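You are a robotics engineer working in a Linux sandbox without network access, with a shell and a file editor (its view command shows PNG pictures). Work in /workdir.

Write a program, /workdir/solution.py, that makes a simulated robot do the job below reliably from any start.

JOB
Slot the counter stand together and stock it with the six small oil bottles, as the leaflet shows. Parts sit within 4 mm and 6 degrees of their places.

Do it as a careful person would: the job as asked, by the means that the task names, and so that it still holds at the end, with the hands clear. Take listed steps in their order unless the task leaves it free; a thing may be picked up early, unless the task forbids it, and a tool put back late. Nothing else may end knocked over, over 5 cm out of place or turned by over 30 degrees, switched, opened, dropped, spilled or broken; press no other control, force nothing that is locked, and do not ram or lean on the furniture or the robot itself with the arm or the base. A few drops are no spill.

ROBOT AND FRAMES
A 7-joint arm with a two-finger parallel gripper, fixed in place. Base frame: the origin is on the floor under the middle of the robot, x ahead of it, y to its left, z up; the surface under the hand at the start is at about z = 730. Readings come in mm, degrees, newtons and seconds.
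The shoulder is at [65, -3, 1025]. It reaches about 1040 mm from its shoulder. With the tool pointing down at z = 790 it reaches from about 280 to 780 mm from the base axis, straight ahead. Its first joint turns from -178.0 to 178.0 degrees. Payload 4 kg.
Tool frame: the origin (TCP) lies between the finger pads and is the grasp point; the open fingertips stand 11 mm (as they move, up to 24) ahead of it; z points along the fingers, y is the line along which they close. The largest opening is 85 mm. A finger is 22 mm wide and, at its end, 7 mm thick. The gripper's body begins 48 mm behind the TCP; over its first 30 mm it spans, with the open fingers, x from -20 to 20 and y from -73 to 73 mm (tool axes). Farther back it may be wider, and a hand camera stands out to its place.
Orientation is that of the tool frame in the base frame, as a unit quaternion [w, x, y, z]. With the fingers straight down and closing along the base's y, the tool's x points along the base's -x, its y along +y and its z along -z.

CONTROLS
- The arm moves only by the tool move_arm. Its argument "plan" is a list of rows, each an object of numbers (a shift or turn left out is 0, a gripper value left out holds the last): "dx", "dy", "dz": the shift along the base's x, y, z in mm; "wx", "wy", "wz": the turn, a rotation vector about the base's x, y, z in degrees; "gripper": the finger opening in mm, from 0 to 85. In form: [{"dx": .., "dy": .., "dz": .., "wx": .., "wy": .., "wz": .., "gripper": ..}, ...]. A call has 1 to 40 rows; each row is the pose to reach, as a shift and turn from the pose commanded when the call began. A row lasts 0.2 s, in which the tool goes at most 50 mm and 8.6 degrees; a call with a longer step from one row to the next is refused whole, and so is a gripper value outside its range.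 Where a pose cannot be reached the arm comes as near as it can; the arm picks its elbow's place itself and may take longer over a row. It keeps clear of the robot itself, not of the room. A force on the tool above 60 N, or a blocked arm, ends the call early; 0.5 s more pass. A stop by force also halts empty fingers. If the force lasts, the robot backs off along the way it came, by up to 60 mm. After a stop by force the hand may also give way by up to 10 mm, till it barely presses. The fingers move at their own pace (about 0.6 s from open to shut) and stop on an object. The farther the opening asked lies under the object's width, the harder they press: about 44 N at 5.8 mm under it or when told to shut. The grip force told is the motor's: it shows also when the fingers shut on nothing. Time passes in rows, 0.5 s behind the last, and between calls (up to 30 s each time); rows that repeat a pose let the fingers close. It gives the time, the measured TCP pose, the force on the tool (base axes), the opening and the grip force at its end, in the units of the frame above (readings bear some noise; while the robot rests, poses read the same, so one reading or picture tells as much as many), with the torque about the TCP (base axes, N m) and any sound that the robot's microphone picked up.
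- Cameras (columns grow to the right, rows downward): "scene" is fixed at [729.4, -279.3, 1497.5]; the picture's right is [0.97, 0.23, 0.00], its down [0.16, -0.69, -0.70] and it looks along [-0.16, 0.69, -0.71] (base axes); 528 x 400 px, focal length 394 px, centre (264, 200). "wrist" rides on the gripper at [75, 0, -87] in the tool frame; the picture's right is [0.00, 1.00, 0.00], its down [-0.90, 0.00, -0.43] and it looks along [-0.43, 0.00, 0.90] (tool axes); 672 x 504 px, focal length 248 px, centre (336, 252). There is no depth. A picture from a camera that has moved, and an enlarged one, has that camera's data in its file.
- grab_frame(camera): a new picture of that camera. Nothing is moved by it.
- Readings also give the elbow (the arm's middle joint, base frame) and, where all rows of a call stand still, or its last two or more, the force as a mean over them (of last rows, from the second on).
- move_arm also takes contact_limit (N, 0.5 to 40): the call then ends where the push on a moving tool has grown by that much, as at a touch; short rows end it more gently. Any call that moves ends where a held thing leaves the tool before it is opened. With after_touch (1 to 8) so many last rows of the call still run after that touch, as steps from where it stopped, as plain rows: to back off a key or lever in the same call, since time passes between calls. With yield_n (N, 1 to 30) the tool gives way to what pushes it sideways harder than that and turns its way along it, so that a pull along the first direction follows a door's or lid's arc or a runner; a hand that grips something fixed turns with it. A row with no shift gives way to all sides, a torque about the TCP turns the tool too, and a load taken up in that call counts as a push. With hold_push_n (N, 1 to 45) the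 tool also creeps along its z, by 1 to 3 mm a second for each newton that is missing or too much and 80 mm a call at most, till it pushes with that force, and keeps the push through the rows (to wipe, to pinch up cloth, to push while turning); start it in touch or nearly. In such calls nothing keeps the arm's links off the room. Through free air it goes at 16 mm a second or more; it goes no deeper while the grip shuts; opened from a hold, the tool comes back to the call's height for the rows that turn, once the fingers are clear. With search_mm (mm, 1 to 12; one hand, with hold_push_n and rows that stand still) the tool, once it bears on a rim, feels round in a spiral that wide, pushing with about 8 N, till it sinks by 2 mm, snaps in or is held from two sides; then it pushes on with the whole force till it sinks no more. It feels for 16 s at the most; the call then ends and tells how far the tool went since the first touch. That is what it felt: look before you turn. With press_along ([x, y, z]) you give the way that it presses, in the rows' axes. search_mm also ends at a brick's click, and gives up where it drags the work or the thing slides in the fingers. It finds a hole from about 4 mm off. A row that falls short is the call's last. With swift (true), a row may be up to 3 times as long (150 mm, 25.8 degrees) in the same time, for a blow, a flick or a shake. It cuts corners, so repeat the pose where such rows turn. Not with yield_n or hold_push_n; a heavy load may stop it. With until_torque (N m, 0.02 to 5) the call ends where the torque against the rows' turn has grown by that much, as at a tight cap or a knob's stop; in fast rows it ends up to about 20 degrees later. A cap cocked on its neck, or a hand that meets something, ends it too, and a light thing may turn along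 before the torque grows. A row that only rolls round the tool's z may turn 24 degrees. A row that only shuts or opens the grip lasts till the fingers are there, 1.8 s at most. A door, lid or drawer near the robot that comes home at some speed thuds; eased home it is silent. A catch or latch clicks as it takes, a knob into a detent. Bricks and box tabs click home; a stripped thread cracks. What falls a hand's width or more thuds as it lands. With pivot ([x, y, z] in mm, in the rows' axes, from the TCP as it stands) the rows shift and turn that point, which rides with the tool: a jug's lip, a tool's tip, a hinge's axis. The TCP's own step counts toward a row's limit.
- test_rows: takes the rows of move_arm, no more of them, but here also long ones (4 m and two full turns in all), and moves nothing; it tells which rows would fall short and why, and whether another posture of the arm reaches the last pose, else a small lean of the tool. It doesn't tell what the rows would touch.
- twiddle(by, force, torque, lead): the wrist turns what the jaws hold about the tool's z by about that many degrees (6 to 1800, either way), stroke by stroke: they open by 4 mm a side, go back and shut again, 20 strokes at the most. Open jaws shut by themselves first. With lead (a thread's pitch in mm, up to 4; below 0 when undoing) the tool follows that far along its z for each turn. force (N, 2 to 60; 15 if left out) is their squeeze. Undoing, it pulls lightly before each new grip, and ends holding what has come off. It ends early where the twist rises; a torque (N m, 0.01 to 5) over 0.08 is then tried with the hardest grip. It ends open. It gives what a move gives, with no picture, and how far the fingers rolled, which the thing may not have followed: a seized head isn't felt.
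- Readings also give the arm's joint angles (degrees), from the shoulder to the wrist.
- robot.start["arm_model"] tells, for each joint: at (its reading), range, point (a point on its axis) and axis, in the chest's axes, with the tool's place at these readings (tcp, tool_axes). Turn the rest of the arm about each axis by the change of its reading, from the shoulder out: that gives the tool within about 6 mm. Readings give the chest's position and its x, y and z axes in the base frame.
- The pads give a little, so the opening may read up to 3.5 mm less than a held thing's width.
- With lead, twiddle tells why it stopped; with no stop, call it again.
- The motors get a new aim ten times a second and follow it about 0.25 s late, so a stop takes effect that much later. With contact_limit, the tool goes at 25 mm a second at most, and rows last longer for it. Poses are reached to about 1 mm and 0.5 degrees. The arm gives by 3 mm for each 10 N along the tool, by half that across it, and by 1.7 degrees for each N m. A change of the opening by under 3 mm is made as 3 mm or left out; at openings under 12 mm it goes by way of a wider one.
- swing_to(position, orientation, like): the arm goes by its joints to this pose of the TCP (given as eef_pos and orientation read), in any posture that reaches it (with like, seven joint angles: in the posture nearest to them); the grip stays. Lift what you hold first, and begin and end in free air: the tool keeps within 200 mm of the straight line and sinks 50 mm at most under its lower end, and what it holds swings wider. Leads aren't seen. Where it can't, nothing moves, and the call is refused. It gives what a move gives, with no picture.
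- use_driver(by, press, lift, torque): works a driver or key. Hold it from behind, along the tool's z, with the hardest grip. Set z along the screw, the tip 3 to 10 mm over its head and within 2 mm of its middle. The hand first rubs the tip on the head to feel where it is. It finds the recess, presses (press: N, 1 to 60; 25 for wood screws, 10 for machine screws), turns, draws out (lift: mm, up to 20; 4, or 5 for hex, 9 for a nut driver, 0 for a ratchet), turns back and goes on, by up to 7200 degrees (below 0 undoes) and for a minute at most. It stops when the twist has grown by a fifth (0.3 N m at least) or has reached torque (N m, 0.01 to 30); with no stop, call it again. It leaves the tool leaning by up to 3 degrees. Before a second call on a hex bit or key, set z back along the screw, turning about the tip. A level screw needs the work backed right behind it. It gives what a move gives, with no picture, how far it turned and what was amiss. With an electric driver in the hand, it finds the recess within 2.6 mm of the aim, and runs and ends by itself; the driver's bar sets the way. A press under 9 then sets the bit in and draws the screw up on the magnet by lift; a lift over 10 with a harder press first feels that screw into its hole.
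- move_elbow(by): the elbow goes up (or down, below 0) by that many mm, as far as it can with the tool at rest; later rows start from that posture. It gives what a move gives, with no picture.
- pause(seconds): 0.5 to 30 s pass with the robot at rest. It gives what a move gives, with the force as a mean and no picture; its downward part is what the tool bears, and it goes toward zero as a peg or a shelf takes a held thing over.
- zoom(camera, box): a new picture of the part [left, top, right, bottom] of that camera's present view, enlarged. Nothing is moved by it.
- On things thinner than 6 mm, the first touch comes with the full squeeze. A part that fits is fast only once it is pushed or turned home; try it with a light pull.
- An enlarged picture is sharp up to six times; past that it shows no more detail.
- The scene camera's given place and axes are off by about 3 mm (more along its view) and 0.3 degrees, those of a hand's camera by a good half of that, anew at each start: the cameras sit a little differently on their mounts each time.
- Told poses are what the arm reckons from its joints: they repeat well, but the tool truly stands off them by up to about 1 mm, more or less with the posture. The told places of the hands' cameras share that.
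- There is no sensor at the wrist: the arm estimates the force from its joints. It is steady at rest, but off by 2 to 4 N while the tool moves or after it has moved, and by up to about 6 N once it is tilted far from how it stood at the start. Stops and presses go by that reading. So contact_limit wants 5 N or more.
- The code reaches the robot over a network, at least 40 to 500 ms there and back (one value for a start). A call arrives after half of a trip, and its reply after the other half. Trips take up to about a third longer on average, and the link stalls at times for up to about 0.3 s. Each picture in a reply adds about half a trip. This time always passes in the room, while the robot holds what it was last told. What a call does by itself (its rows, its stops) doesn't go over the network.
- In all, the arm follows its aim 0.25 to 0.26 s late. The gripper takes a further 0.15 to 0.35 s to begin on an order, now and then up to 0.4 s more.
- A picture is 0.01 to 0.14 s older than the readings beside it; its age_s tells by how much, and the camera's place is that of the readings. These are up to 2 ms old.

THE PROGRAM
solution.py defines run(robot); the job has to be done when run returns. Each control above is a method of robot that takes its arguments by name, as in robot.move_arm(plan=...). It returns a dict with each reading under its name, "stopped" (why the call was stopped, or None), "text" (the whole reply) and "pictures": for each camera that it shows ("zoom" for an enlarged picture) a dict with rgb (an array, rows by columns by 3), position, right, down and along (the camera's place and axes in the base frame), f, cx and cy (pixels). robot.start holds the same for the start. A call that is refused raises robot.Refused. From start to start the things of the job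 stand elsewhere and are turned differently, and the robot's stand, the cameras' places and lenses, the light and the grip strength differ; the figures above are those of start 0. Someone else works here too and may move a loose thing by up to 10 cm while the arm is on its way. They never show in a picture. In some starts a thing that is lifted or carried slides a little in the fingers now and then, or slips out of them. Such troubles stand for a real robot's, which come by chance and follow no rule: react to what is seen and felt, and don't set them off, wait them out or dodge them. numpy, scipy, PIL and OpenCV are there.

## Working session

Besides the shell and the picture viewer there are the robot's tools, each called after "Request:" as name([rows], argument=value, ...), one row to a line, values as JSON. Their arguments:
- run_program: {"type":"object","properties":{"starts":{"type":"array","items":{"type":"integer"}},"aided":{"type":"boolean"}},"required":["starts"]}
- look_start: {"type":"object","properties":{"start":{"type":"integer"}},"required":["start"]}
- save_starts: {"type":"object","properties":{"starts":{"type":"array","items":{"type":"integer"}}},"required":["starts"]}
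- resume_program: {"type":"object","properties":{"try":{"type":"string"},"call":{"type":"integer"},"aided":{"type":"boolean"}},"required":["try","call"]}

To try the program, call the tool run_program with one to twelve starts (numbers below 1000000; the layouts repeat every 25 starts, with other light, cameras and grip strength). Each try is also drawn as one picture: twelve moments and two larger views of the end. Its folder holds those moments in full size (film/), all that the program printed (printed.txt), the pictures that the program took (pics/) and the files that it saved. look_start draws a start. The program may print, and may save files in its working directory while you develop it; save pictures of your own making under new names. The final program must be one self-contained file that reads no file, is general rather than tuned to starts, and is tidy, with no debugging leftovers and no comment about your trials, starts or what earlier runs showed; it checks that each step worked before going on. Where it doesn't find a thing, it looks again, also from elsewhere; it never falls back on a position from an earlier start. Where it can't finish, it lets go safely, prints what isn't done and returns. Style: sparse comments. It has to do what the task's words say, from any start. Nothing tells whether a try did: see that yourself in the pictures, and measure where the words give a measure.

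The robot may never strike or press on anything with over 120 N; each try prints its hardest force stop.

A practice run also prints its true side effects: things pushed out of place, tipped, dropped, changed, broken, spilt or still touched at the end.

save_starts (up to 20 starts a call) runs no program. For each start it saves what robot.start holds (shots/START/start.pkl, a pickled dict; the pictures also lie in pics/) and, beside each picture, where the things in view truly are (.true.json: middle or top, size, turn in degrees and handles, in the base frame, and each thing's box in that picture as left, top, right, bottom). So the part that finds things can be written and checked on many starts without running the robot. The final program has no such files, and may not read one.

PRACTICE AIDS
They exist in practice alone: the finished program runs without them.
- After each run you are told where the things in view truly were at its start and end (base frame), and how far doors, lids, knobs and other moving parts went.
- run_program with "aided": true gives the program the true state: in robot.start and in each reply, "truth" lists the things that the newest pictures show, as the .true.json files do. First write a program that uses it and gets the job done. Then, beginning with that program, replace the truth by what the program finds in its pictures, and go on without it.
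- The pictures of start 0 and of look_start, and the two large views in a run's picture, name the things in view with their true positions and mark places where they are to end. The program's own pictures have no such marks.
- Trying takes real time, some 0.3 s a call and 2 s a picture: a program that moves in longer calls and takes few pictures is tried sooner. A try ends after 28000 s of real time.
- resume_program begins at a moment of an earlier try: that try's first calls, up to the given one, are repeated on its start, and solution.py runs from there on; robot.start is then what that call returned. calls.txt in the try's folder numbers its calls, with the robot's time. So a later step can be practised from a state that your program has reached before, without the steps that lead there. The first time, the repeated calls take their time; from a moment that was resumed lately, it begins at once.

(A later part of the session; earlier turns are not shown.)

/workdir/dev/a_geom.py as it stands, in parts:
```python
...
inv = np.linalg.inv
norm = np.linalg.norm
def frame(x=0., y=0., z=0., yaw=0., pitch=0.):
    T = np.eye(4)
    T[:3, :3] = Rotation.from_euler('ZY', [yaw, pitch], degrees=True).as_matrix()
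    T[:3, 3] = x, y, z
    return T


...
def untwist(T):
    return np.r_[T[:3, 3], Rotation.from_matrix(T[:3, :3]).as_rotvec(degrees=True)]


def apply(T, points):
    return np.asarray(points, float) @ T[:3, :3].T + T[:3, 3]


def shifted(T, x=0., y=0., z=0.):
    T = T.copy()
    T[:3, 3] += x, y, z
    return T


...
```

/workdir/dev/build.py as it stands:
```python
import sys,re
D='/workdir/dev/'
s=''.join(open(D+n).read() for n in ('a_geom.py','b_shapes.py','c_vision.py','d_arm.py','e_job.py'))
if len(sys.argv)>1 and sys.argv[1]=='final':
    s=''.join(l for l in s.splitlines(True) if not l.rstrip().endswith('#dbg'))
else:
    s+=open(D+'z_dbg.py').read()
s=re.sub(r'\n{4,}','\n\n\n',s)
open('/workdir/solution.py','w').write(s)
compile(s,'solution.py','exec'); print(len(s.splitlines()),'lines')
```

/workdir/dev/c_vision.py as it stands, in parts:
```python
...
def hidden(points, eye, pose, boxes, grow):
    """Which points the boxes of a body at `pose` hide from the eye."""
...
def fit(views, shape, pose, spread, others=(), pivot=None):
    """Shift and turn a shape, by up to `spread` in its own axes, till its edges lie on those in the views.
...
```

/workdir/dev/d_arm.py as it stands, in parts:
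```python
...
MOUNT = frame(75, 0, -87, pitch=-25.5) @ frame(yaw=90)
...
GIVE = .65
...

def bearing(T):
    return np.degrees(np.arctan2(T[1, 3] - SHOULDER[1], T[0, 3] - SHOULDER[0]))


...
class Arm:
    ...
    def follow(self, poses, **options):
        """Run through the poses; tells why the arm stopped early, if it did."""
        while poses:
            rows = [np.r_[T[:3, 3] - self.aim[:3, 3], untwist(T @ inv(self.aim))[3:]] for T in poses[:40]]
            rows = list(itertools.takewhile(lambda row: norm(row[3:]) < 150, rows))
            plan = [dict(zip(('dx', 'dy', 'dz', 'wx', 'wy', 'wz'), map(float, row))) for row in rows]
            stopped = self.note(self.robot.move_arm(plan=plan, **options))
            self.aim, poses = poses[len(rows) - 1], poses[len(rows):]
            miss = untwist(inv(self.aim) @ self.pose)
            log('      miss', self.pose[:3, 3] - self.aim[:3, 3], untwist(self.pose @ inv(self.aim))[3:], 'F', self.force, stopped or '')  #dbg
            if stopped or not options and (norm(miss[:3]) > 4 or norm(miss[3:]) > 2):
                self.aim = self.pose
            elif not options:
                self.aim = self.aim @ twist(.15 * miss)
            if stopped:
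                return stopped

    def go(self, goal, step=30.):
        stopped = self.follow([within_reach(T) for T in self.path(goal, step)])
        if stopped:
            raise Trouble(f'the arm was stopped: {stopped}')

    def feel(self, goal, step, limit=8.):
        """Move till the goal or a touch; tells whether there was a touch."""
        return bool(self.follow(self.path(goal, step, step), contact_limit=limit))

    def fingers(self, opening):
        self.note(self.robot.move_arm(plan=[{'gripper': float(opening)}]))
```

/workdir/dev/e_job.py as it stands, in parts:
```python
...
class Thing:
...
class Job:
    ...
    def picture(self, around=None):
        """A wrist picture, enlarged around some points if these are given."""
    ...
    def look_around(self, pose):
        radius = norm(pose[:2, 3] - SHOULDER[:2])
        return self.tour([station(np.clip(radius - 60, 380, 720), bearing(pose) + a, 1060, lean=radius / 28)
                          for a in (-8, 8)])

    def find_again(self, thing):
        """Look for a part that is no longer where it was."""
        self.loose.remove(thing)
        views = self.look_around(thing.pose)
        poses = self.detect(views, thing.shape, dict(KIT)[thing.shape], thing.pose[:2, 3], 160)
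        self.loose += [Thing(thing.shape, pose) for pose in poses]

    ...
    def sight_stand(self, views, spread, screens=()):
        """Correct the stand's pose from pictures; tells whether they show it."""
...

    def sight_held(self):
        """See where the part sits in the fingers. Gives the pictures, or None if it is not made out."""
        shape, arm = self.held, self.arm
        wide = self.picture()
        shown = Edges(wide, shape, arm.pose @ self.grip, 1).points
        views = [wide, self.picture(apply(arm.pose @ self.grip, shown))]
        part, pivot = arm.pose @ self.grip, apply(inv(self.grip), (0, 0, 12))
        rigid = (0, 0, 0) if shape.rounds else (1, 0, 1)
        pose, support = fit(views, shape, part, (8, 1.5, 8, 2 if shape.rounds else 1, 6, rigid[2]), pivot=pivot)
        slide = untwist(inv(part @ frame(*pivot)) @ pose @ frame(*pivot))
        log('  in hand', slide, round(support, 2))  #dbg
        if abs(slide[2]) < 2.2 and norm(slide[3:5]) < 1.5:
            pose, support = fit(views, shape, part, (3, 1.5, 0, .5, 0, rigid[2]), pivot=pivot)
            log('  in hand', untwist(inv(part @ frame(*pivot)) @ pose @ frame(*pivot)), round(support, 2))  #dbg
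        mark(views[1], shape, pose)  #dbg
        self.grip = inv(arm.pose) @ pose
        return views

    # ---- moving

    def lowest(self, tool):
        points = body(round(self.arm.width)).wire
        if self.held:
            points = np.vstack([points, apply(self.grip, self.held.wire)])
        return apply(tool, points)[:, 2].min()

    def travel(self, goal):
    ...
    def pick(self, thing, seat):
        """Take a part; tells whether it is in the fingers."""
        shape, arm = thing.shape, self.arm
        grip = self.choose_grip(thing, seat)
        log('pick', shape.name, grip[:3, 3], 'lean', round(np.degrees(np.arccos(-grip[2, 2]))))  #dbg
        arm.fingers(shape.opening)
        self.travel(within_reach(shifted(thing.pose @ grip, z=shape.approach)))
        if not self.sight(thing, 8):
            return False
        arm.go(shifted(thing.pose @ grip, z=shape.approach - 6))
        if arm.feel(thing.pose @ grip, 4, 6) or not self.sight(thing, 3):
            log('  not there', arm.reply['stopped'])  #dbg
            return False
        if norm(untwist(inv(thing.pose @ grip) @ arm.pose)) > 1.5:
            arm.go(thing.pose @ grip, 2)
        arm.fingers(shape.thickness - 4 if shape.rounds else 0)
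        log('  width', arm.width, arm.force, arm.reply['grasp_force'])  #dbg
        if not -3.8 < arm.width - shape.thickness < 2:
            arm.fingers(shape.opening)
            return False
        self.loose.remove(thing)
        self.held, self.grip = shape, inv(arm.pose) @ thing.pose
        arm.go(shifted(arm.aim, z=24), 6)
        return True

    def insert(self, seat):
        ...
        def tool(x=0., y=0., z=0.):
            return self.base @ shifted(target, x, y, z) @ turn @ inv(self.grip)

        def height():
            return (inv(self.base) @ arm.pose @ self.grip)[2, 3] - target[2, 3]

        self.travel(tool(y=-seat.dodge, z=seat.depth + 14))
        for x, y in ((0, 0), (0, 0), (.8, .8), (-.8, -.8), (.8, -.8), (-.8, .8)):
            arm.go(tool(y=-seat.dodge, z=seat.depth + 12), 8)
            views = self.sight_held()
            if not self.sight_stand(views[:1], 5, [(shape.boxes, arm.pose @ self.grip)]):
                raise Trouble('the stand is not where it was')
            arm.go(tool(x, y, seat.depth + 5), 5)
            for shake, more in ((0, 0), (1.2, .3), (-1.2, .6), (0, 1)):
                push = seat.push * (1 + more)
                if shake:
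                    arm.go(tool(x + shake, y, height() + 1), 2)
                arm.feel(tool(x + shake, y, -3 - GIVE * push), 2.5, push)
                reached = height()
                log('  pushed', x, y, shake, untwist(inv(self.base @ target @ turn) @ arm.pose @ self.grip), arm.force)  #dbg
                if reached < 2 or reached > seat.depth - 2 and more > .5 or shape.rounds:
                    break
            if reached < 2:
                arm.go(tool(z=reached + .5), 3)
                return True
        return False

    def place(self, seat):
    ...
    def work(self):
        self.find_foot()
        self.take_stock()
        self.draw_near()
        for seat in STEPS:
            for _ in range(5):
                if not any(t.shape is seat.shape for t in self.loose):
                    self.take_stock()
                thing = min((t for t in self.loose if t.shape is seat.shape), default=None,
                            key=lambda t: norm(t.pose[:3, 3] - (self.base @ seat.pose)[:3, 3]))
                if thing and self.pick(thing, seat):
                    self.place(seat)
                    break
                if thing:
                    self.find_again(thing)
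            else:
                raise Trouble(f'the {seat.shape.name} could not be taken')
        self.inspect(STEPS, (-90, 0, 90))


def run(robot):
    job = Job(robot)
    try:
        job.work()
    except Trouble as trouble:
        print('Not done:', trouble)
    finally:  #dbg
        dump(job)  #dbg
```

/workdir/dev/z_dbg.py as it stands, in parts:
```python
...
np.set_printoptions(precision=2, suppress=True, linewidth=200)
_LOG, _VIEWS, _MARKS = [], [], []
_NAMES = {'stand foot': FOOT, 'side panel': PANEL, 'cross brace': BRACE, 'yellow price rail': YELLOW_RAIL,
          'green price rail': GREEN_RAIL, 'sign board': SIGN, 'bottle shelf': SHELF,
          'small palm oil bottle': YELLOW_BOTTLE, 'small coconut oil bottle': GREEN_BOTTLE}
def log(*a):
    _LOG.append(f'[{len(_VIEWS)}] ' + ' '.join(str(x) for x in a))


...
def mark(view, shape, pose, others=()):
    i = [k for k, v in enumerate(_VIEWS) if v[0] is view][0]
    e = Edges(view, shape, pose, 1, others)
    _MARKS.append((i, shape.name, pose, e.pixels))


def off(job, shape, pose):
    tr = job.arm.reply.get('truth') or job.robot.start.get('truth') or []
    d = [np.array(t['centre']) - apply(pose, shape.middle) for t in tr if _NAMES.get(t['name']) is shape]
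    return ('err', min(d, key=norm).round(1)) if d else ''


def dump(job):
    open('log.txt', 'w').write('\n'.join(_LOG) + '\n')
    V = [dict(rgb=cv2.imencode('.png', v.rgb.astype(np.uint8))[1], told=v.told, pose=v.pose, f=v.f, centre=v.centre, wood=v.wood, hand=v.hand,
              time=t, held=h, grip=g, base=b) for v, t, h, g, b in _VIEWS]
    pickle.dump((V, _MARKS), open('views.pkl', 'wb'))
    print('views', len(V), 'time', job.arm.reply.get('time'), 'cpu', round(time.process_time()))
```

```bash
cd /workdir; grep -v -e ' miss ' runs/012_start1/log.txt | tail -n +17 | sed 's/  */ /g; s/(.err., array(/err/; s/))$//' | cut -c1-130
```

```text
[12] pick side panel [ 2. 0. 81.56] lean 26
[13] sight [ 0.02 -0.72 0. 0. 0. -0.28] 1.0 err[0.6, 0. , 0.1]
[14] sight [-0.41 -0.02 0. 0. 0. 0.08] 1.0 err[0.9, 0.3, 0.1]
[14] width 8.8 [-0.2 0. -2.6] 39.8
[16] in hand [ 0.29 0.33 -3.82 -0.07 2.15 -0.12] 0.98
[16] stand [-0.06 -0.02 0. 0. 0. -0.04] 0.99
[16] pushed 0 0 0 [ 0.19 -0.03 10.25 -0.08 -0.43 0.07] [-1.5 0.4 -1.3]
[16] pushed 0 0 1.2 [-0.09 -0.52 10.06 0.12 0.16 -0.09] [-1.3 -0.8 -2.1]
[16] pushed 0 0 -1.2 [-0.53 0.18 9.46 -0.29 -0.04 0.07] [-0.5 -1.6 -2.8]
[16] pushed 0 0 0 [ 4.32 0.26 -5.06 -0.02 -1.11 0.03] [-7.2 -8.6 24.7]
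[17] stand [-0.12 0.21 0. 0. 0. 0.07] 0.96
[17] sits side panel [-0.52 0.16 0.65 0.36 -0.02 0.17] 0.87
[17] pick side panel [ 2. 0. 81.56] lean 26
[18] sight [-0.31 -0.61 0. 0. 0. -0.17] 0.99 err[0.7, 0.1, 0.1]
[19] sight [-0.27 0.06 0. 0. 0. -0.02] 1.0 err[1. , 0.2, 0.1]
[19] width 8.8 [ 1. -1.3 -2.5] 39.9
[21] in hand [0.01 0.07 0.56 0.02 0.06 0.11] 1.0
[21] in hand [-0.05 0.07 -0. 0.01 -0. 0.11] 1.0
[21] stand [ 0.19 -0.82 0. 0. 0. -0.01] 0.98
[21] pushed 0 0 0 [-0.47 0.08 -0.27 -0.02 -0.22 0.15] [-2.8 0.4 -0.3]
[22] stand [-0.34 0.27 0. 0. 0. -0.05] 0.9
[22] sits side panel [-0.53 0.07 0.54 0.4 0.02 0.17] 0.87
[22] sits side panel [-0.44 0.07 0.83 0.57 0.27 0.08] 0.9
[22] pick cross brace [ 8. 0. 41.22] lean 16
[23] sight [ 0.75 -0.48 0. 0. 0. -0.03] 1.0 err[ 0.9, -1. , 0.6]
[24] sight [-0.21 0.07 0. 0. 0. 0.02] 1.0 err[ 1.1, -0.9, 0.6]
[24] width 5.9 [-0.7 -0.1 -1.3] 38.1
[24] bearers [ 0.12 -0.51 0.52] [ 0.31 -0.24 0.64]
[26] in hand [ 1.99 -0.2 -2.75 0.01 0.97 -0.05] 0.99
[26] stand [ 0.57 -0.01 0. 0. 0. 0.02] 0.96
[26] pushed 0 0 0 [ 0.5 0.04 16.55 0.13 0.23 -0.11] [-2.8 0.8 0.3]
[26] pushed 0 0 1.2 [-0.19 -0.09 16.32 0.34 -0.06 -0.07] [-4.8 0.4 0. ]
[26] pushed 0 0 -1.2 [ 0.08 -0.37 15.91 -0.36 -0.17 -0.07] [-3. 0.5 -1.2]
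[26] pushed 0 0 0 [ 0.06 -0.51 15.61 -0.36 -0.17 -0.07] [-3.4 0. 1.3]
[28] in hand [ 0.26 -0.04 -1.08 0. 1.02 -0.04] 0.99
[28] in hand [-1.09 -0.01 0. 0. 0. -0.05] 0.97
[28] stand [-0.17 -0.13 0. 0. 0. 0.13] 0.96
[28] pushed 0 0 0 [ 3.99 -0.5 7.16 -0.07 0.3 0.05] [-2. 1.4 -1.5]
[28] pushed 0 0 1.2 [-0.25 -0.52 7.62 0.14 0.01 0.08] [-4.2 0.9 -1.4]
[28] pushed 0 0 -1.2 [-0.47 -0.37 6.67 0.04 -0.4 0.03] [-3.8 1. -0.4]
[28] pushed 0 0 0 [-2.95 -0.19 -0.95 -0.15 0.28 -0.18] [-3.3 0.4 1.7]
[28] bearers [ 0.12 -0.51 0.52] [ 0.31 -0.24 0.64]
[29] stand [3.2 0.61 0. 0. 0. 0.09] 0.92
[29] sits side panel [-0.41 0.23 0.42 0.04 -0.03 0.04] 0.86
[29] sits side panel [-0.39 0.06 0.39 -0.06 0.12 -0.2 ] 0.88
[29] sits cross brace [-0.46 -0.44 1.89 0.47 -0.1 0.09] 1.0
[29] pick shelf [ 0. 0. 23.23] lean 6
[30] sight [ 0.14 -0.03 0. 0. 0. 0.29] 0.9 err[ 0.7, -0.2, 0.6]
[31] sight [ 0.19 -0.21 0. 0. 0. -0.02] 0.82 err[ 0.7, -0.5, 0.6]
[31] width 53.9 [-0.8 0.8 -1.2] 39.7
[31] bearers [-0.17 -0.43 0.4 ] [-0.24 -0.3 0.47]
[33] in hand [-0.21 -0.23 0.48 -0.03 -0.43 0.01] 0.88
[33] in hand [-0.1 -0.3 -0. 0.04 -0. -0.03] 0.88
[33] stand [ 0.12 -0.27 0. 0. 0. 0.07] 0.92
[33] pushed 0 0 0 [ 0.19 0.4 -0.31 0.17 0.15 0.01] [-0.7 0.8 1.3]
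[33] bearers [-0.17 -0.43 0.4 ] [-0.24 -0.3 0.47]
[34] stand [ 0.3 0.29 0. 0. 0. -0.15] 0.87
[34] sits side panel [-0.32 0.25 0.61 0.57 -0.09 -0.01] 0.88
[34] sits side panel [-0.39 -0.06 0.62 -0.05 -0.03 -0.22] 0.91
[34] sits shelf [-0.22 -0.37 1.04 0.88 -0.01 0.07] 0.8
[34] pick shelf [ 0. 0. 23.23] lean 6
[35] sight [-0.25 0.67 0. 0. 0. 0.28] 1.0 err[0.8, 0.2, 0.6]
[36] sight [-0.14 0.18 0. 0. 0. -0.05] 0.98 err[0.9, 0.5, 0.6]
[36] width 53.9 [-1.5 -0.4 -2. ] 40.0
[36] bearers [ 0.59 -0.45 0.66] [ 0.13 -0.42 0.64]
[38] in hand [-0.01 -0. -0.06 -0.27 0.3 0.06] 0.85
[38] in hand [-0.14 -0.05 -0. -0.07 -0. 0.07] 0.84
[38] stand [ 0.16 -0.1 0. 0. 0. 0.1 ] 0.91
[38] pushed 0 0 0 [ 0.18 -0.09 0.4 0.03 0.04 -0.15] [-1.3 0.2 0.1]
[38] bearers [ 0.59 -0.45 0.66] [ 0.13 -0.42 0.64]
[39] stand [-0.51 0.29 0. 0. 0. -0.11] 0.89
[39] sits side panel [-0.53 0.2 0.58 0.57 -0.05 -0. ] 0.88
[39] sits side panel [-0.54 -0.04 0.65 -0.03 0.03 -0.19] 0.9
[39] sits shelf [ 0.26 -0.24 0.22 0.24 -0. 0.05] 0.86
[39] pick green rail [ 8. 0. 41.22] lean 16
[40] sight [-0.11 -0.22 0. 0. 0. -0.02] 0.95 err[-0.2, -0.3, 0.6]
[41] sight [-0.07 0.08 0. 0. 0. -0. ] 0.98 err[-0.1, -0.3, 0.6]
[41] width 5.9 [-0.4 0.7 -0.9] 38.0
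[41] bearers [ 0.8 -0.62 0.58] [-0.02 -0.49 0.65]
[43] in hand [-0.12 0.54 -0.59 0.01 1.65 0.38] 1.0
[43] stand [ 0.41 -0.34 0. 0. 0. 0.08] 0.96
[43] pushed 0 0 0 [ 0.85 0.18 -1.1 -0.28 -0.6 -0.25] [-1. -1.2 0.4]
[43] bearers [ 0.8 -0.62 0.58] [-0.02 -0.49 0.65]
[44] stand [-0.11 0.73 0. 0. 0. -0.08] 0.83
[44] sits side panel [-0.39 0.08 0.62 0.51 -0.02 0.06] 0.87
[44] sits side panel [-0.55 0.1 0.73 0.14 0.05 -0.28] 0.9
[44] sits green rail [ 0.46 -0.12 0.95 0.43 0.54 0.01] 1.0
[44] pick yellow rail [ 8. 0. 41.22] lean 16
[45] sight [ 1.19 -0.75 0. 0. 0. -0.09] 1.0 err[ 0.4, -0.6, 0.6]
[46] sight [-0.36 0.23 0. 0. 0. 0.06] 1.0 err[ 0.8, -0.5, 0.6]
[46] width 5.9 [ 0.2 0.5 -2.3] 38.2
[46] bearers [ 0.53 -0.41 0.59] [-0.33 -0.5 0.79]
[48] in hand [ 0.41 0.59 -0.46 0.27 2.31 -0.13] 1.0
[48] stand [-0.33 -0.22 0. 0. 0. -0.01] 0.89
[48] pushed 0 0 0 [ 0.86 -0.03 -2.04 -0.05 -0.39 -0.2 ] [-0.7 -0.6 1.5]
[48] bearers [ 0.53 -0.41 0.59] [-0.33 -0.5 0.79]
[49] stand [-0.05 0.18 0. 0. 0. 0.04] 0.95
[49] sits side panel [-0.5 0.14 0.54 0.26 0.04 -0.1 ] 0.85
[49] sits side panel [-0.53 0.06 0.45 -0.1 0.1 -0.45] 0.87
[49] sits yellow rail [-0.53 -0.16 -1.48 -0.23 0.21 -0.06] 0.98
[49] pick green bottle [ -5.86 -3.38 126.31] lean 25
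[50] sight [-0.47 -1.38 0. 0. 0. 0. ] 1.0 err[ 1.1, -0.2, 0.8]
[51] sight [-0.02 -0.16 0. 0. 0. 0. ] 0.79 err[ 1.2, -0. , 0.8]
[51] width 23.1 [-0.6 0.2 -0.9] 20.0
[51] bearers [ 0.26 -0.31 0.22]
[53] in hand [-1.42 0.22 -3.35 -0.26 -1.21 -0. ] 0.34
[53] stand [ 0.28 -0.22 0. 0. 0. -0.01] 0.89
[53] pushed 0 0 0 [ 0.69 -0.43 -3.24 -0.08 -0.1 -0.08] [-1.3 0.4 -0.5]
[53] bearers [ 0.26 -0.31 0.22]
[54] stand [-0.14 0.4 0. 0. 0. -0.07] 0.93
[54] sits green bottle [-1.85 1.14 -0.99 0.47 0.05 0. ] 0.87
[54] pick green bottle [ -4. -1.07 125.94] lean 15
[55] sight [-0.55 -0.64 0. 0. 0. 0. ] 0.86 err[ 0.4, -0.2, 0.8]
[56] sight [-0.15 -0.26 0. 0. 0. 0. ] 0.89 err[0.5, 0.1, 0.8]
[56] width 23.5 [ 0.7 0.9 -1.8] 19.3
[56] bearers [ 0.26 -0.26 0.22]
[58] in hand [ 0.06 -0.39 -0.25 0.18 0.18 0. ] 0.79
[58] in hand [-0. -0.31 -0. 0.13 0. -0. ] 0.76
[58] stand [ 0.67 -0.73 0. 0. 0. -0. ] 0.89
[58] pushed 0 0 0 [ 0.69 0.12 -0.09 -0.06 -0.28 -0.15] [-0.2 -0.3 0. ]
[58] bearers [ 0.26 -0.26 0.22]
[59] stand [-0.48 0.32 0. 0. 0. -0.07] 0.91
[59] sits green bottle [ 0.01 0.93 -0.78 0.52 -0.05 0. ] 0.96
[59] pick green bottle [ -4.14 0. 125.94] lean 15
[60] sight [-1.28 -0.13 0. 0. 0. 0. ] 0.84 err[ 0.4, -0. , 0.8]
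[61] sight [ 0.1 -0.17 0. 0. 0. 0. ] 0.88 err[0.3, 0.1, 0.8]
[61] width 22.9 [ 0.1 0.2 -0.5] 17.6
```

```bash
cd /workdir/dev; python - <<'EOF'
p='e_job.py'; s=open(p).read()
a=s.index("    def sight_held("); b=s.index("    # ---- moving")
s=s[:a]+'''    def sight_held(self):
        """See where the part sits in the fingers."""
        shape, arm = self.held, self.arm
        points = apply(self.grip, shape.points)
        pixels = apply(inv(MOUNT), points)
        rows = pixels[:, 1] / pixels[:, 2]
        shown = ~hidden(points, MOUNT[:3, 3], self.grip, shape.boxes, -.3) & (pixels[:, 2] > 0) & (rows > -1) & (rows < .3)
        middle = (rows[shown].min() + rows[shown].max()) / 2
        views = [self.picture(apply(arm.pose, points[shown & half])) for half in (rows < middle, rows >= middle)]
        part, pivot = arm.pose @ self.grip, apply(inv(self.grip), (0, 0, 12))
        turn = 0 if shape.rounds else 1
        pose, support = fit(views, shape, part, (8, 1.5, 8, 2 if shape.rounds else 1, 6, turn), pivot=pivot)
        log('  in hand wide', untwist(inv(part @ frame(*pivot)) @ pose @ frame(*pivot)), round(support, 2), off(self, shape, part))  #dbg
        pose, support = fit(views, shape, part, (3, 1.5, 0, .5, 0, turn), pivot=pivot)
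        log('  in hand', untwist(inv(part @ frame(*pivot)) @ pose @ frame(*pivot)), round(support, 2))  #dbg
        for v in views: mark(v, shape, pose)  #dbg
        self.grip = inv(arm.pose) @ pose

'''+s[b:]
s=s.replace("""            views = self.sight_held()
            if not self.sight_stand(views[:1], 5, [(shape.boxes, arm.pose @ self.grip)]):""","""            self.sight_held()
            if not self.sight_stand([self.picture()], 5, [(shape.boxes, arm.pose @ self.grip)]):""")
a=s.index("            for shake, more in"); b=s.index("            if reached < 2:\n")
s=s[:a]+'''            for push in (seat.push, 1.8 * seat.push):
                arm.feel(tool(x, y, -3 - GIVE * push), 2.5, push)
                reached = height()
                log('  pushed', x, y, push, untwist(inv(self.base @ target @ turn) @ arm.pose @ self.grip), arm.force)  #dbg
                if reached < 2 or shape.rounds:
                    break
'''+s[b:]
s=s.replace("arm.fingers(shape.thickness - 4 if shape.rounds else 0)","arm.fingers(0)")
s=s.replace("""        arm.go(shifted(arm.aim, z=24), 6)
""","""        self.sight_held()  #dbg
        arm.go(shifted(arm.aim, z=24), 6)
""")
s=s.replace("""                if thing and self.pick(thing, seat):
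                    self.place(seat)
                    break
                if thing:
                    self.find_again(thing)
""","""                try:
                    if thing and self.pick(thing, seat):
                        self.place(seat)
                        break
                except Slipped:
                    thing = Thing(self.held, self.arm.pose @ self.grip)
                    log('SLIPPED', thing.shape.name, thing.pose[:3, 3], self.arm.reply['text'][:200].replace('\\n', ' '))  #dbg
                    self.loose.append(thing)
                    self.held = None
                    self.arm.fingers(thing.shape.opening)
                if thing:
                    self.find_again(thing)
""")
s=s.replace("""        self.loose.remove(thing)
        views = self.look_around(thing.pose)
""","""        self.loose.remove(thing)
        views = self.look_around(thing.pose)
        log('AGAIN', thing.shape.name, thing.pose[:3, 3], truth(self, thing.shape))  #dbg
""")
open(p,'w').write(s)
p='d_arm.py'; s=open(p).read()
s=s.replace("""def bearing(T):""","""class Slipped(Trouble):
    pass


def bearing(T):""")
s=s.replace("""            if stopped:
                return stopped
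""","""            if stopped and 'left the tool' in stopped:
                raise Slipped('a part slipped out of the fingers')
            if stopped:
                return stopped
""")
open(p,'w').write(s)
p='z_dbg.py'; s=open(p).read()
a=s.index("def off("); b=s.index("def dump(")
s=s[:a]+'''def truth(job, shape):
    return [(t['centre'], t['yaw'], t['tilt']) for t in _TRUTH[-1] if _NAMES.get(t['name']) is shape]


def off(job, shape, pose):
    d = [(np.array(c) - apply(pose, shape.middle), tilt) for c, yaw, tilt in truth(job, shape)]
    if not d:
        return ''
    e, tilt = min(d, key=lambda d: norm(d[0]))
    return f'err {(e @ pose[:3, :3]).round(1)} tilt {tilt}'


class Spy:
    def __init__(self, robot):
        self.robot, self.start, self.Refused = robot, robot.start, robot.Refused

    def __getattr__(self, name):
        def call(**k):
            r = getattr(self.robot, name)(**k)
            _CALLS.append(name)
            if name in ('zoom', 'grab_frame'):
                _TRUTH.append(r.get('truth') or [])
            if 'sound' in r.get('text', '') or 'heard' in r.get('text', ''):
                log('   SOUND', [l for l in r['text'].splitlines() if 'sound' in l or 'heard' in l])
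            return r
        return call


'''+s[b:]
s=s.replace("_LOG, _VIEWS, _MARKS = [], [], []","_LOG, _VIEWS, _MARKS, _TRUTH, _CALLS = [], [], [], [[]], []")
s=s.replace("f'[{len(_VIEWS)}] '","f'[{len(_VIEWS)}|{len(_CALLS)}] '")
s=s.replace("pickle.dump((V, _MARKS), open('views.pkl', 'wb'))","pickle.dump((V, _MARKS), open('views.pkl', 'wb'))\n    pickle.dump(_TRUTH[1:], open('truth.pkl', 'wb'))")
open(p,'w').write(s)
p='e_job.py'; s=open(p).read()
s=s.replace("    job = Job(robot)\n","    robot = Spy(robot)  #dbg\n    job = Job(robot)\n")
open(p,'w').write(s)
EOF
cat > lg.sh <<'EOF'
#!/bin/bash
# lg.sh RUN [grep -E pattern]
for f in /workdir/runs/$1*/log.txt; do echo "== $f"; grep -v ' miss ' $f | grep -E "${2:-.}" | sed 's/  */ /g; s/\[ /[/g; s/ \]/]/g' | cut -c1-${3:-150}; done
EOF
chmod +x lg.sh; python build.py
```

```text
1204 lines
```

Request:
run_program(starts=[0,2,4,7], aided=true)

```text
start 0: the program ran to its end; ended at 229 s after 148 calls; force stops 0; side effects: cs brace is still touched; picture: runs/013_start0/film.png
truly, at the start (base frame, mm): stand foot middle [587.0, 397.0, 740.0], turned -54.0 degrees; side panel middle [444.0, 526.0, 845.0], turned -34.0 degrees; side panel middle [686.0, 240.0, 845.0], turned -55.0 degrees; cross brace middle [410.0, 549.0, 760.0], turned 56.0 degrees; yellow price rail middle [375.0, 573.0, 756.0], turned 56.0 degrees; green price rail middle [734.0, 171.0, 756.0], turned 35.0 degrees; sign board middle [710.0, 206.0, 769.0], turned 35.0 degrees; bottle shelf middle [330.0, 312.0, 736.0], turned -54.0 degrees; small palm oil bottle middle [219.0, 440.0, 788.0], turned 34.0 degrees; small palm oil bottle middle [343.0, 675.0, 788.0], turned 120.0 degrees; small palm oil bottle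 middle [278.0, 570.0, 788.0], turned 38.0 degrees; bottle shelf middle [520.0, 136.0, 736.0], turned -40.0 degrees; small coconut oil bottle middle [715.0, 55.0, 788.0], turned -65.0 degrees; small coconut oil bottle middle [880.0, 211.0, 788.0], turned 133.0 degrees; small coconut oil bottle middle [614.0, 17.0, 788.0], turned -113.0 degrees; pan rest middle [98.0, 622.0, 807.0], turned -135.0 degrees
truly, at the end (base frame, mm): stand foot middle [524.0, 350.0, 740.0], turned -54.0 degrees; side panel middle [464.0, 431.0, 887.0], turned -54.0 degrees; side panel middle [576.0, 280.0, 842.0], turned -54.0 degrees; cross brace middle [553.0, 377.0, 843.0], turned 126.0 degrees; yellow price rail middle [375.0, 573.0, 756.0], turned 56.0 degrees; green price rail middle [734.0, 171.0, 756.0], turned 35.0 degrees; sign board middle [710.0, 206.0, 769.0], turned 35.0 degrees; bottle shelf middle [330.0, 312.0, 736.0], turned -54.0 degrees; small palm oil bottle middle [219.0, 440.0, 788.0], turned 34.0 degrees; small palm oil bottle middle [343.0, 675.0, 788.0], turned 120.0 degrees; small palm oil bottle middle [278.0, 570.0, 788.0], turned 38.0 degrees; bottle shelf middle [520.0, 136.0, 736.0], turned -40.0 degrees; small coconut oil bottle middle [715.0, 55.0, 788.0], turned -65.0 degrees; small coconut oil bottle middle [880.0, 211.0, 788.0], turned 133.0 degrees; small coconut oil bottle middle [614.0, 17.0, 788.0], turned -113.0 degrees; board holder middle [410.0, 549.0, 742.0], turned -34.0 degrees
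Not done: the stand is not where it was
views 43 time 228.7 cpu 21

start 2: the program ran to its end; ended at 668 s after 468 calls; force stops 0; side effects: cs palm0 is still touched; picture: runs/013_start2/film.png
truly, at the start (base frame, mm): stand foot middle [499.0, 319.0, 740.0], turned -55.0 degrees; side panel middle [376.0, 518.0, 845.0], turned -39.0 degrees; side panel middle [637.0, 141.0, 845.0], turned -47.0 degrees; cross brace middle [343.0, 545.0, 760.0], turned 51.0 degrees; yellow price rail middle [311.0, 571.0, 756.0], turned 51.0 degrees; green price rail middle [694.0, 79.0, 756.0], turned 43.0 degrees; sign board middle [666.0, 110.0, 769.0], turned 43.0 degrees; bottle shelf middle [288.0, 273.0, 736.0], turned -48.0 degrees; small palm oil bottle middle [214.0, 586.0, 788.0], turned -122.0 degrees; small palm oil bottle middle [171.0, 491.0, 788.0], turned 156.0 degrees; small palm oil bottle middle [242.0, 429.0, 788.0], turned -142.0 degrees; bottle shelf middle [458.0, 118.0, 736.0], turned -39.0 degrees; small coconut oil bottle middle [664.0, -16.0, 788.0], turned -39.0 degrees; small coconut oil bottle middle [573.0, -33.0, 788.0], turned -1.0 degrees; small coconut oil bottle middle [864.0, 186.0, 788.0], turned -93.0 degrees; pan rest middle [63.0, 586.0, 807.0], turned -135.0 degrees
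truly, at the end (base frame, mm): stand foot middle [499.0, 319.0, 740.0], turned -55.0 degrees; side panel middle [447.0, 394.0, 842.0], turned -55.0 degrees; side panel middle [556.0, 239.0, 842.0], turned -55.0 degrees; cross brace middle [532.0, 341.0, 786.0], turned 125.0 degrees; yellow price rail middle [436.0, 273.0, 796.0], turned -55.0 degrees; green price rail middle [501.0, 317.0, 838.0], turned -55.0 degrees; sign board middle [666.0, 110.0, 769.0], turned 43.0 degrees; bottle shelf middle [533.0, 340.0, 812.0], turned -55.0 degrees; small palm oil bottle middle [500.0, 250.0, 828.0], turned -157.0 degrees; small palm oil bottle middle [468.0, 296.0, 828.0], turned 115.0 degrees; small palm oil bottle middle [436.0, 343.0, 828.0], turned -164.0 degrees; bottle shelf middle [468.0, 296.0, 770.0], turned -55.0 degrees; small coconut oil bottle middle [566.0, 294.0, 870.0], turned -3.0 degrees; small coconut oil bottle middle [533.0, 341.0, 870.0], turned 34.0 degrees; small coconut oil bottle middle [499.0, 386.0, 870.0], turned -72.0 degrees; board holder middle [666.0, 110.0, 742.0], turned -47.0 degrees
Not done: the yellow bottle does not go in
views 130 time 667.7 cpu 29

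start 4: the program ran to its end; ended at 252 s after 176 calls; force stops 0; side effects: cs shelf0 is still touched; picture: runs/013_start4/film.png
truly, at the start (base frame, mm): stand foot middle [599.0, 266.0, 740.0], turned -137.0 degrees; side panel middle [462.0, 429.0, 845.0], turned -27.0 degrees; side panel middle [731.0, 159.0, 845.0], turned -52.0 degrees; cross brace middle [425.0, 449.0, 760.0], turned 63.0 degrees; yellow price rail middle [388.0, 468.0, 756.0], turned 63.0 degrees; green price rail middle [783.0, 93.0, 756.0], turned 38.0 degrees; sign board middle [757.0, 126.0, 769.0], turned 38.0 degrees; bottle shelf middle [340.0, 274.0, 736.0], turned -46.0 degrees; small palm oil bottle middle [212.0, 414.0, 788.0], turned -150.0 degrees; small palm oil bottle middle [130.0, 422.0, 788.0], turned -30.0 degrees; small palm oil bottle middle [337.0, 614.0, 788.0], turned 58.0 degrees; bottle shelf middle [529.0, 38.0, 736.0], turned -55.0 degrees; small coconut oil bottle middle [664.0, -75.0, 788.0], turned 4.0 degrees; small coconut oil bottle middle [955.0, 192.0, 788.0], turned 159.0 degrees; small coconut oil bottle middle [896.0, 58.0, 788.0], turned 172.0 degrees; board holder middle [425.0, 449.0, 742.0], turned -27.0 degrees
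truly, at the end (base frame, mm): stand foot middle [598.0, 266.0, 740.0], turned -137.0 degrees; side panel middle [533.0, 207.0, 842.0], turned -137.0 degrees; side panel middle [664.0, 328.0, 853.0], turned -140.0 degrees; cross brace middle [621.0, 235.0, 809.0], turned 43.0 degrees; yellow price rail middle [387.0, 468.0, 756.0], turned 63.0 degrees; green price rail middle [783.0, 93.0, 756.0], turned 38.0 degrees; sign board middle [757.0, 126.0, 769.0], turned 38.0 degrees; bottle shelf middle [567.0, 301.0, 820.0], turned 42.0 degrees; small palm oil bottle middle [212.0, 414.0, 788.0], turned -150.0 degrees; small palm oil bottle middle [130.0, 422.0, 788.0], turned -30.0 degrees; small palm oil bottle middle [337.0, 614.0, 788.0], turned 58.0 degrees; bottle shelf middle [529.0, 38.0, 736.0], turned -55.0 degrees; small coconut oil bottle middle [664.0, -75.0, 788.0], turned 4.0 degrees; small coconut oil bottle middle [955.0, 192.0, 788.0], turned 159.0 degrees; small coconut oil bottle middle [896.0, 58.0, 788.0], turned 172.0 degrees; board holder middle [425.0, 449.0, 742.0], turned -27.0 degrees
Not done: the stand is not where it was
views 49 time 252.2 cpu 20

start 7: the program crashed; ended at 17 s after 9 calls; force stops 0; side effects: none; picture: runs/013_start7/film.png
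truly, at the start (base frame, mm): stand foot middle [558.0, 303.0, 740.0], turned -44.0 degrees; side panel middle [414.0, 405.0, 845.0], turned -51.0 degrees; side panel middle [637.0, 101.0, 845.0], turned -61.0 degrees; cross brace middle [387.0, 438.0, 760.0], turned 39.0 degrees; yellow price rail middle [360.0, 470.0, 756.0], turned 39.0 degrees; green price rail middle [677.0, 28.0, 756.0], turned 29.0 degrees; sign board middle [657.0, 65.0, 769.0], turned 29.0 degrees; bottle shelf middle [312.0, 231.0, 736.0], turned -44.0 degrees; small palm oil bottle middle [262.0, 481.0, 788.0], turned 52.0 degrees; small palm oil bottle middle [195.0, 536.0, 788.0], turned -48.0 degrees; small palm oil bottle middle [449.0, 206.0, 788.0], turned -116.0 degrees; bottle shelf middle [560.0, -86.0, 736.0], turned -48.0 degrees; small coconut oil bottle middle [780.0, 171.0, 788.0], turned 132.0 degrees; small coconut oil bottle middle [678.0, -79.0, 788.0], turned 131.0 degrees; small coconut oil bottle middle [829.0, 95.0, 788.0], turned -54.0 degrees; board holder middle [657.0, 65.0, 742.0], turned -61.0 degrees
truly, at the end (base frame, mm): stand foot middle [558.0, 303.0, 740.0], turned -44.0 degrees; side panel middle [414.0, 405.0, 845.0], turned -51.0 degrees; side panel middle [637.0, 101.0, 845.0], turned -61.0 degrees; cross brace middle [387.0, 438.0, 760.0], turned 39.0 degrees; yellow price rail middle [360.0, 470.0, 756.0], turned 39.0 degrees; green price rail middle [677.0, 28.0, 756.0], turned 29.0 degrees; sign board middle [657.0, 65.0, 769.0], turned 29.0 degrees; bottle shelf middle [312.0, 231.0, 736.0], turned -44.0 degrees; small palm oil bottle middle [262.0, 481.0, 788.0], turned 52.0 degrees; small palm oil bottle middle [195.0, 536.0, 788.0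], turned -48.0 degrees; small palm oil bottle middle [449.0, 206.0, 788.0], turned -116.0 degrees; bottle shelf middle [560.0, -86.0, 736.0], turned -48.0 degrees; small coconut oil bottle middle [780.0, 171.0, 788.0], turned 132.0 degrees; small coconut oil bottle middle [678.0, -79.0, 788.0], turned 131.0 degrees; small coconut oil bottle middle [829.0, 95.0, 788.0], turned -54.0 degrees; board holder middle [657.0, 65.0, 742.0], turned -61.0 degrees
views 2 time 16.9 cpu 1
Traceback (most recent call last):
  File "solution.py", line 1141, in run
    job.work()
    ~~~~~~~~^^
  File "solution.py", line 1111, in work
    self.find_foot()
    ~~~~~~~~~~~~~~^^
  File "solution.py", line 865, in find_foot
    if self.calibrate():
       ~~~~~~~~~~~~~~^^
  File "solution.py", line 830, in calibrate
    views = self.tour([station(radius + lean, angle, 1005, turn, lean)
  File "solution.py", line 807, in tour
    self.travel(within_reach(pose))
    ~~~~~~~~~~~^^^^^^^^^^^^^^^^^^^^
  File "solution.py", line 983, in travel
    self.arm.go(pose)
    ~~~~~~~~~~~^^^^^^
  File "solution.py", line 650, in go
    stopped = self.follow([within_reach(T) for T in self.path(goal, step)])
  File "solution.py", line 636, in follow
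    stopped = self.note(self.robot.move_arm(plan=plan, **options))
                        ~~~~~~~~~~~~~~~~~~~^^^^^^^^^^^^^^^^^^^^^^
  File "solution.py", line 1188, in call
    r = getattr(self.robot, name)(**k)
Refused: row 1 steps farther than a row can; nothing moved
```

```bash
cd /workdir; dev/lg.sh 013 'pull|pushed|SLIP|AGAIN|not there|SOUND' 170
```

```text
== /workdir/runs/013_start0/log.txt
[12|36] pull 82.0 [-66.07 -48.57 0.]
[21|72] pushed 0 0 16 [0.19 0.61 0.03 0.14 -0.07 -0.1] [-0.9 -0.5 0.4]
[29|103] pushed 0 0 16 [0.31 -0.38 0.19 -0.05 -0.23 -0.01] [-0.8 -1.3 0.9]
[37|134] pushed 0 0 20 [-1.33 -0.26 17.47 -0.16 0.46 -0.08] [-1.1 0.2 0.7]
[37|135] pushed 0 0 36.0 [1.48 -1.8 8.78 -0.3 -0.26 -0.15] [-2.3 -1.5 2.7]
[40|142] pushed 0 0 20 [-1.56 -1.03 8.85 -0.49 -0.1 0.07] [0.7 -1.3 1.3]
[40|143] pushed 0 0 36.0 [-1.1 -0.65 8.68 0.02 0.15 0.14] [0.4 -3. 1.5]
== /workdir/runs/013_start2/log.txt
[19|60] pushed 0 0 16 [-0.36 0.4 0.12 0.03 -0.09 0.13] [-1. -1.7 0.3]
[27|91] pushed 0 0 16 [0.4 -0.02 -0.28 -0.31 -0.51 -0.11] [-0.5 -1.4 -1.1]
[35|122] pushed 0 0 20 [-0.12 -0.09 1.07 -0.03 -0.31 0.04] [0.7 -1.7 2.2]
[43|153] pushed 0 0 14 [0.53 0.02 0.65 -0.04 0.1 -0.14] [1.2 0.3 1.]
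[51|184] pushed 0 0 14 [-0.05 -0.13 0.25 -0.02 0.04 0.08] [1.5 -0.9 0.2]
[59|215] pushed 0 0 20 [-0.48 -0.09 2.81 -0.02 0.15 -0.07] [-0.8 0.4 2.4]
[59|216] pushed 0 0 36.0 [0.19 0.75 1.95 0.31 -0.2 -0.18] [-1.6 0.2 2.6]
[67|247] pushed 0 0 20 [-0.91 0.01 -0.08 0.13 0.31 0.16] [-0.5 0.7 1.7]
[75|278] pushed 0 0 6 [0.33 -0.09 0.51 0.06 -0. -0.2] [1.7 -0.1 1.1]
[83|309] pushed 0 0 6 [0.04 -0.47 0.32 -0.17 0.06 -0.03] [2.5 -1.2 -0.5]
[91|340] pushed 0 0 6 [0.14 -0.13 0.56 -0.02 0.01 0.11] [0.8 -0.3 0.8]
[99|371] pushed 0 0 6 [-0.5 0.95 -0.04 0.17 0.32 0.16] [1. 0.8 -1.]
[107|402] pushed 0 0 6 [0.11 0.1 -0.15 -0.07 -0.02 0.18] [0.7 -1.5 0.6]
[115|433] pushed 0 0 6 [-0.17 -0.7 3.97 -0.23 0.17 -0.01] [-0.1 -2.5 -0.2]
[118|440] pushed 0 0 6 [0.58 0.06 4.03 0.12 -0.08 0.01] [-0.4 -0.5 0.6]
[121|447] pushed 0.8 0.8 6 [0.43 1.72 4.24 0.15 0.15 0.05] [0.9 -0.6 0.]
[124|454] pushed -0.8 -0.8 6 [-0.71 -0.58 4.18 0.11 -0.18 -0.11] [0.5 -1.3 0.1]
[127|461] pushed 0.8 -0.8 6 [0.53 -1.24 3.73 -0.11 -0.18 -0.11] [1.2 -1.2 -0.8]
[130|468] pushed -0.8 0.8 6 [-0.62 0.6 4.49 0.06 0.31 0.33] [0.9 -2.9 -0.1]
== /workdir/runs/013_start4/log.txt
[19|60] pushed 0 0 16 [3.4 -0.14 10.18 0.1 -0.58 -0.12] [-1.3 1.6 2.]
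[19|61] pushed 0 0 28.8 [2.95 0.54 -9.42 0.1 -0.58 -0.12] [-4.5 -3.2 16.6]
[27|92] pushed 0 0 16 [0.66 -0.46 -0.55 -0.06 -0.1 0.03] [-0.4 -1.1 1.3]
[35|123] pushed 0 0 20 [4.53 -0.22 -2.57 -0.43 -0.62 0.1] [-1.2 2.5 16.2]
[40|146] SOUND ['heard: thud']
[40|146] SLIPPED shelf [338.48 274.57 918.25] time: 216.6 eef_pos: [339.4, 274.2, 941.9] orientation: [-0.049, 0.387, 0.921, 0.021] force: [0.4, -0.3, 1.2] torque: [0.2, 
[42|154] AGAIN shelf [338.48 274.57 918.25] [([339.0, 273.0, 736.0], -40.0, 0), ([529.0, 38.0, 736.0], -55.0, 0)]
== /workdir/runs/013_start7/log.txt
```

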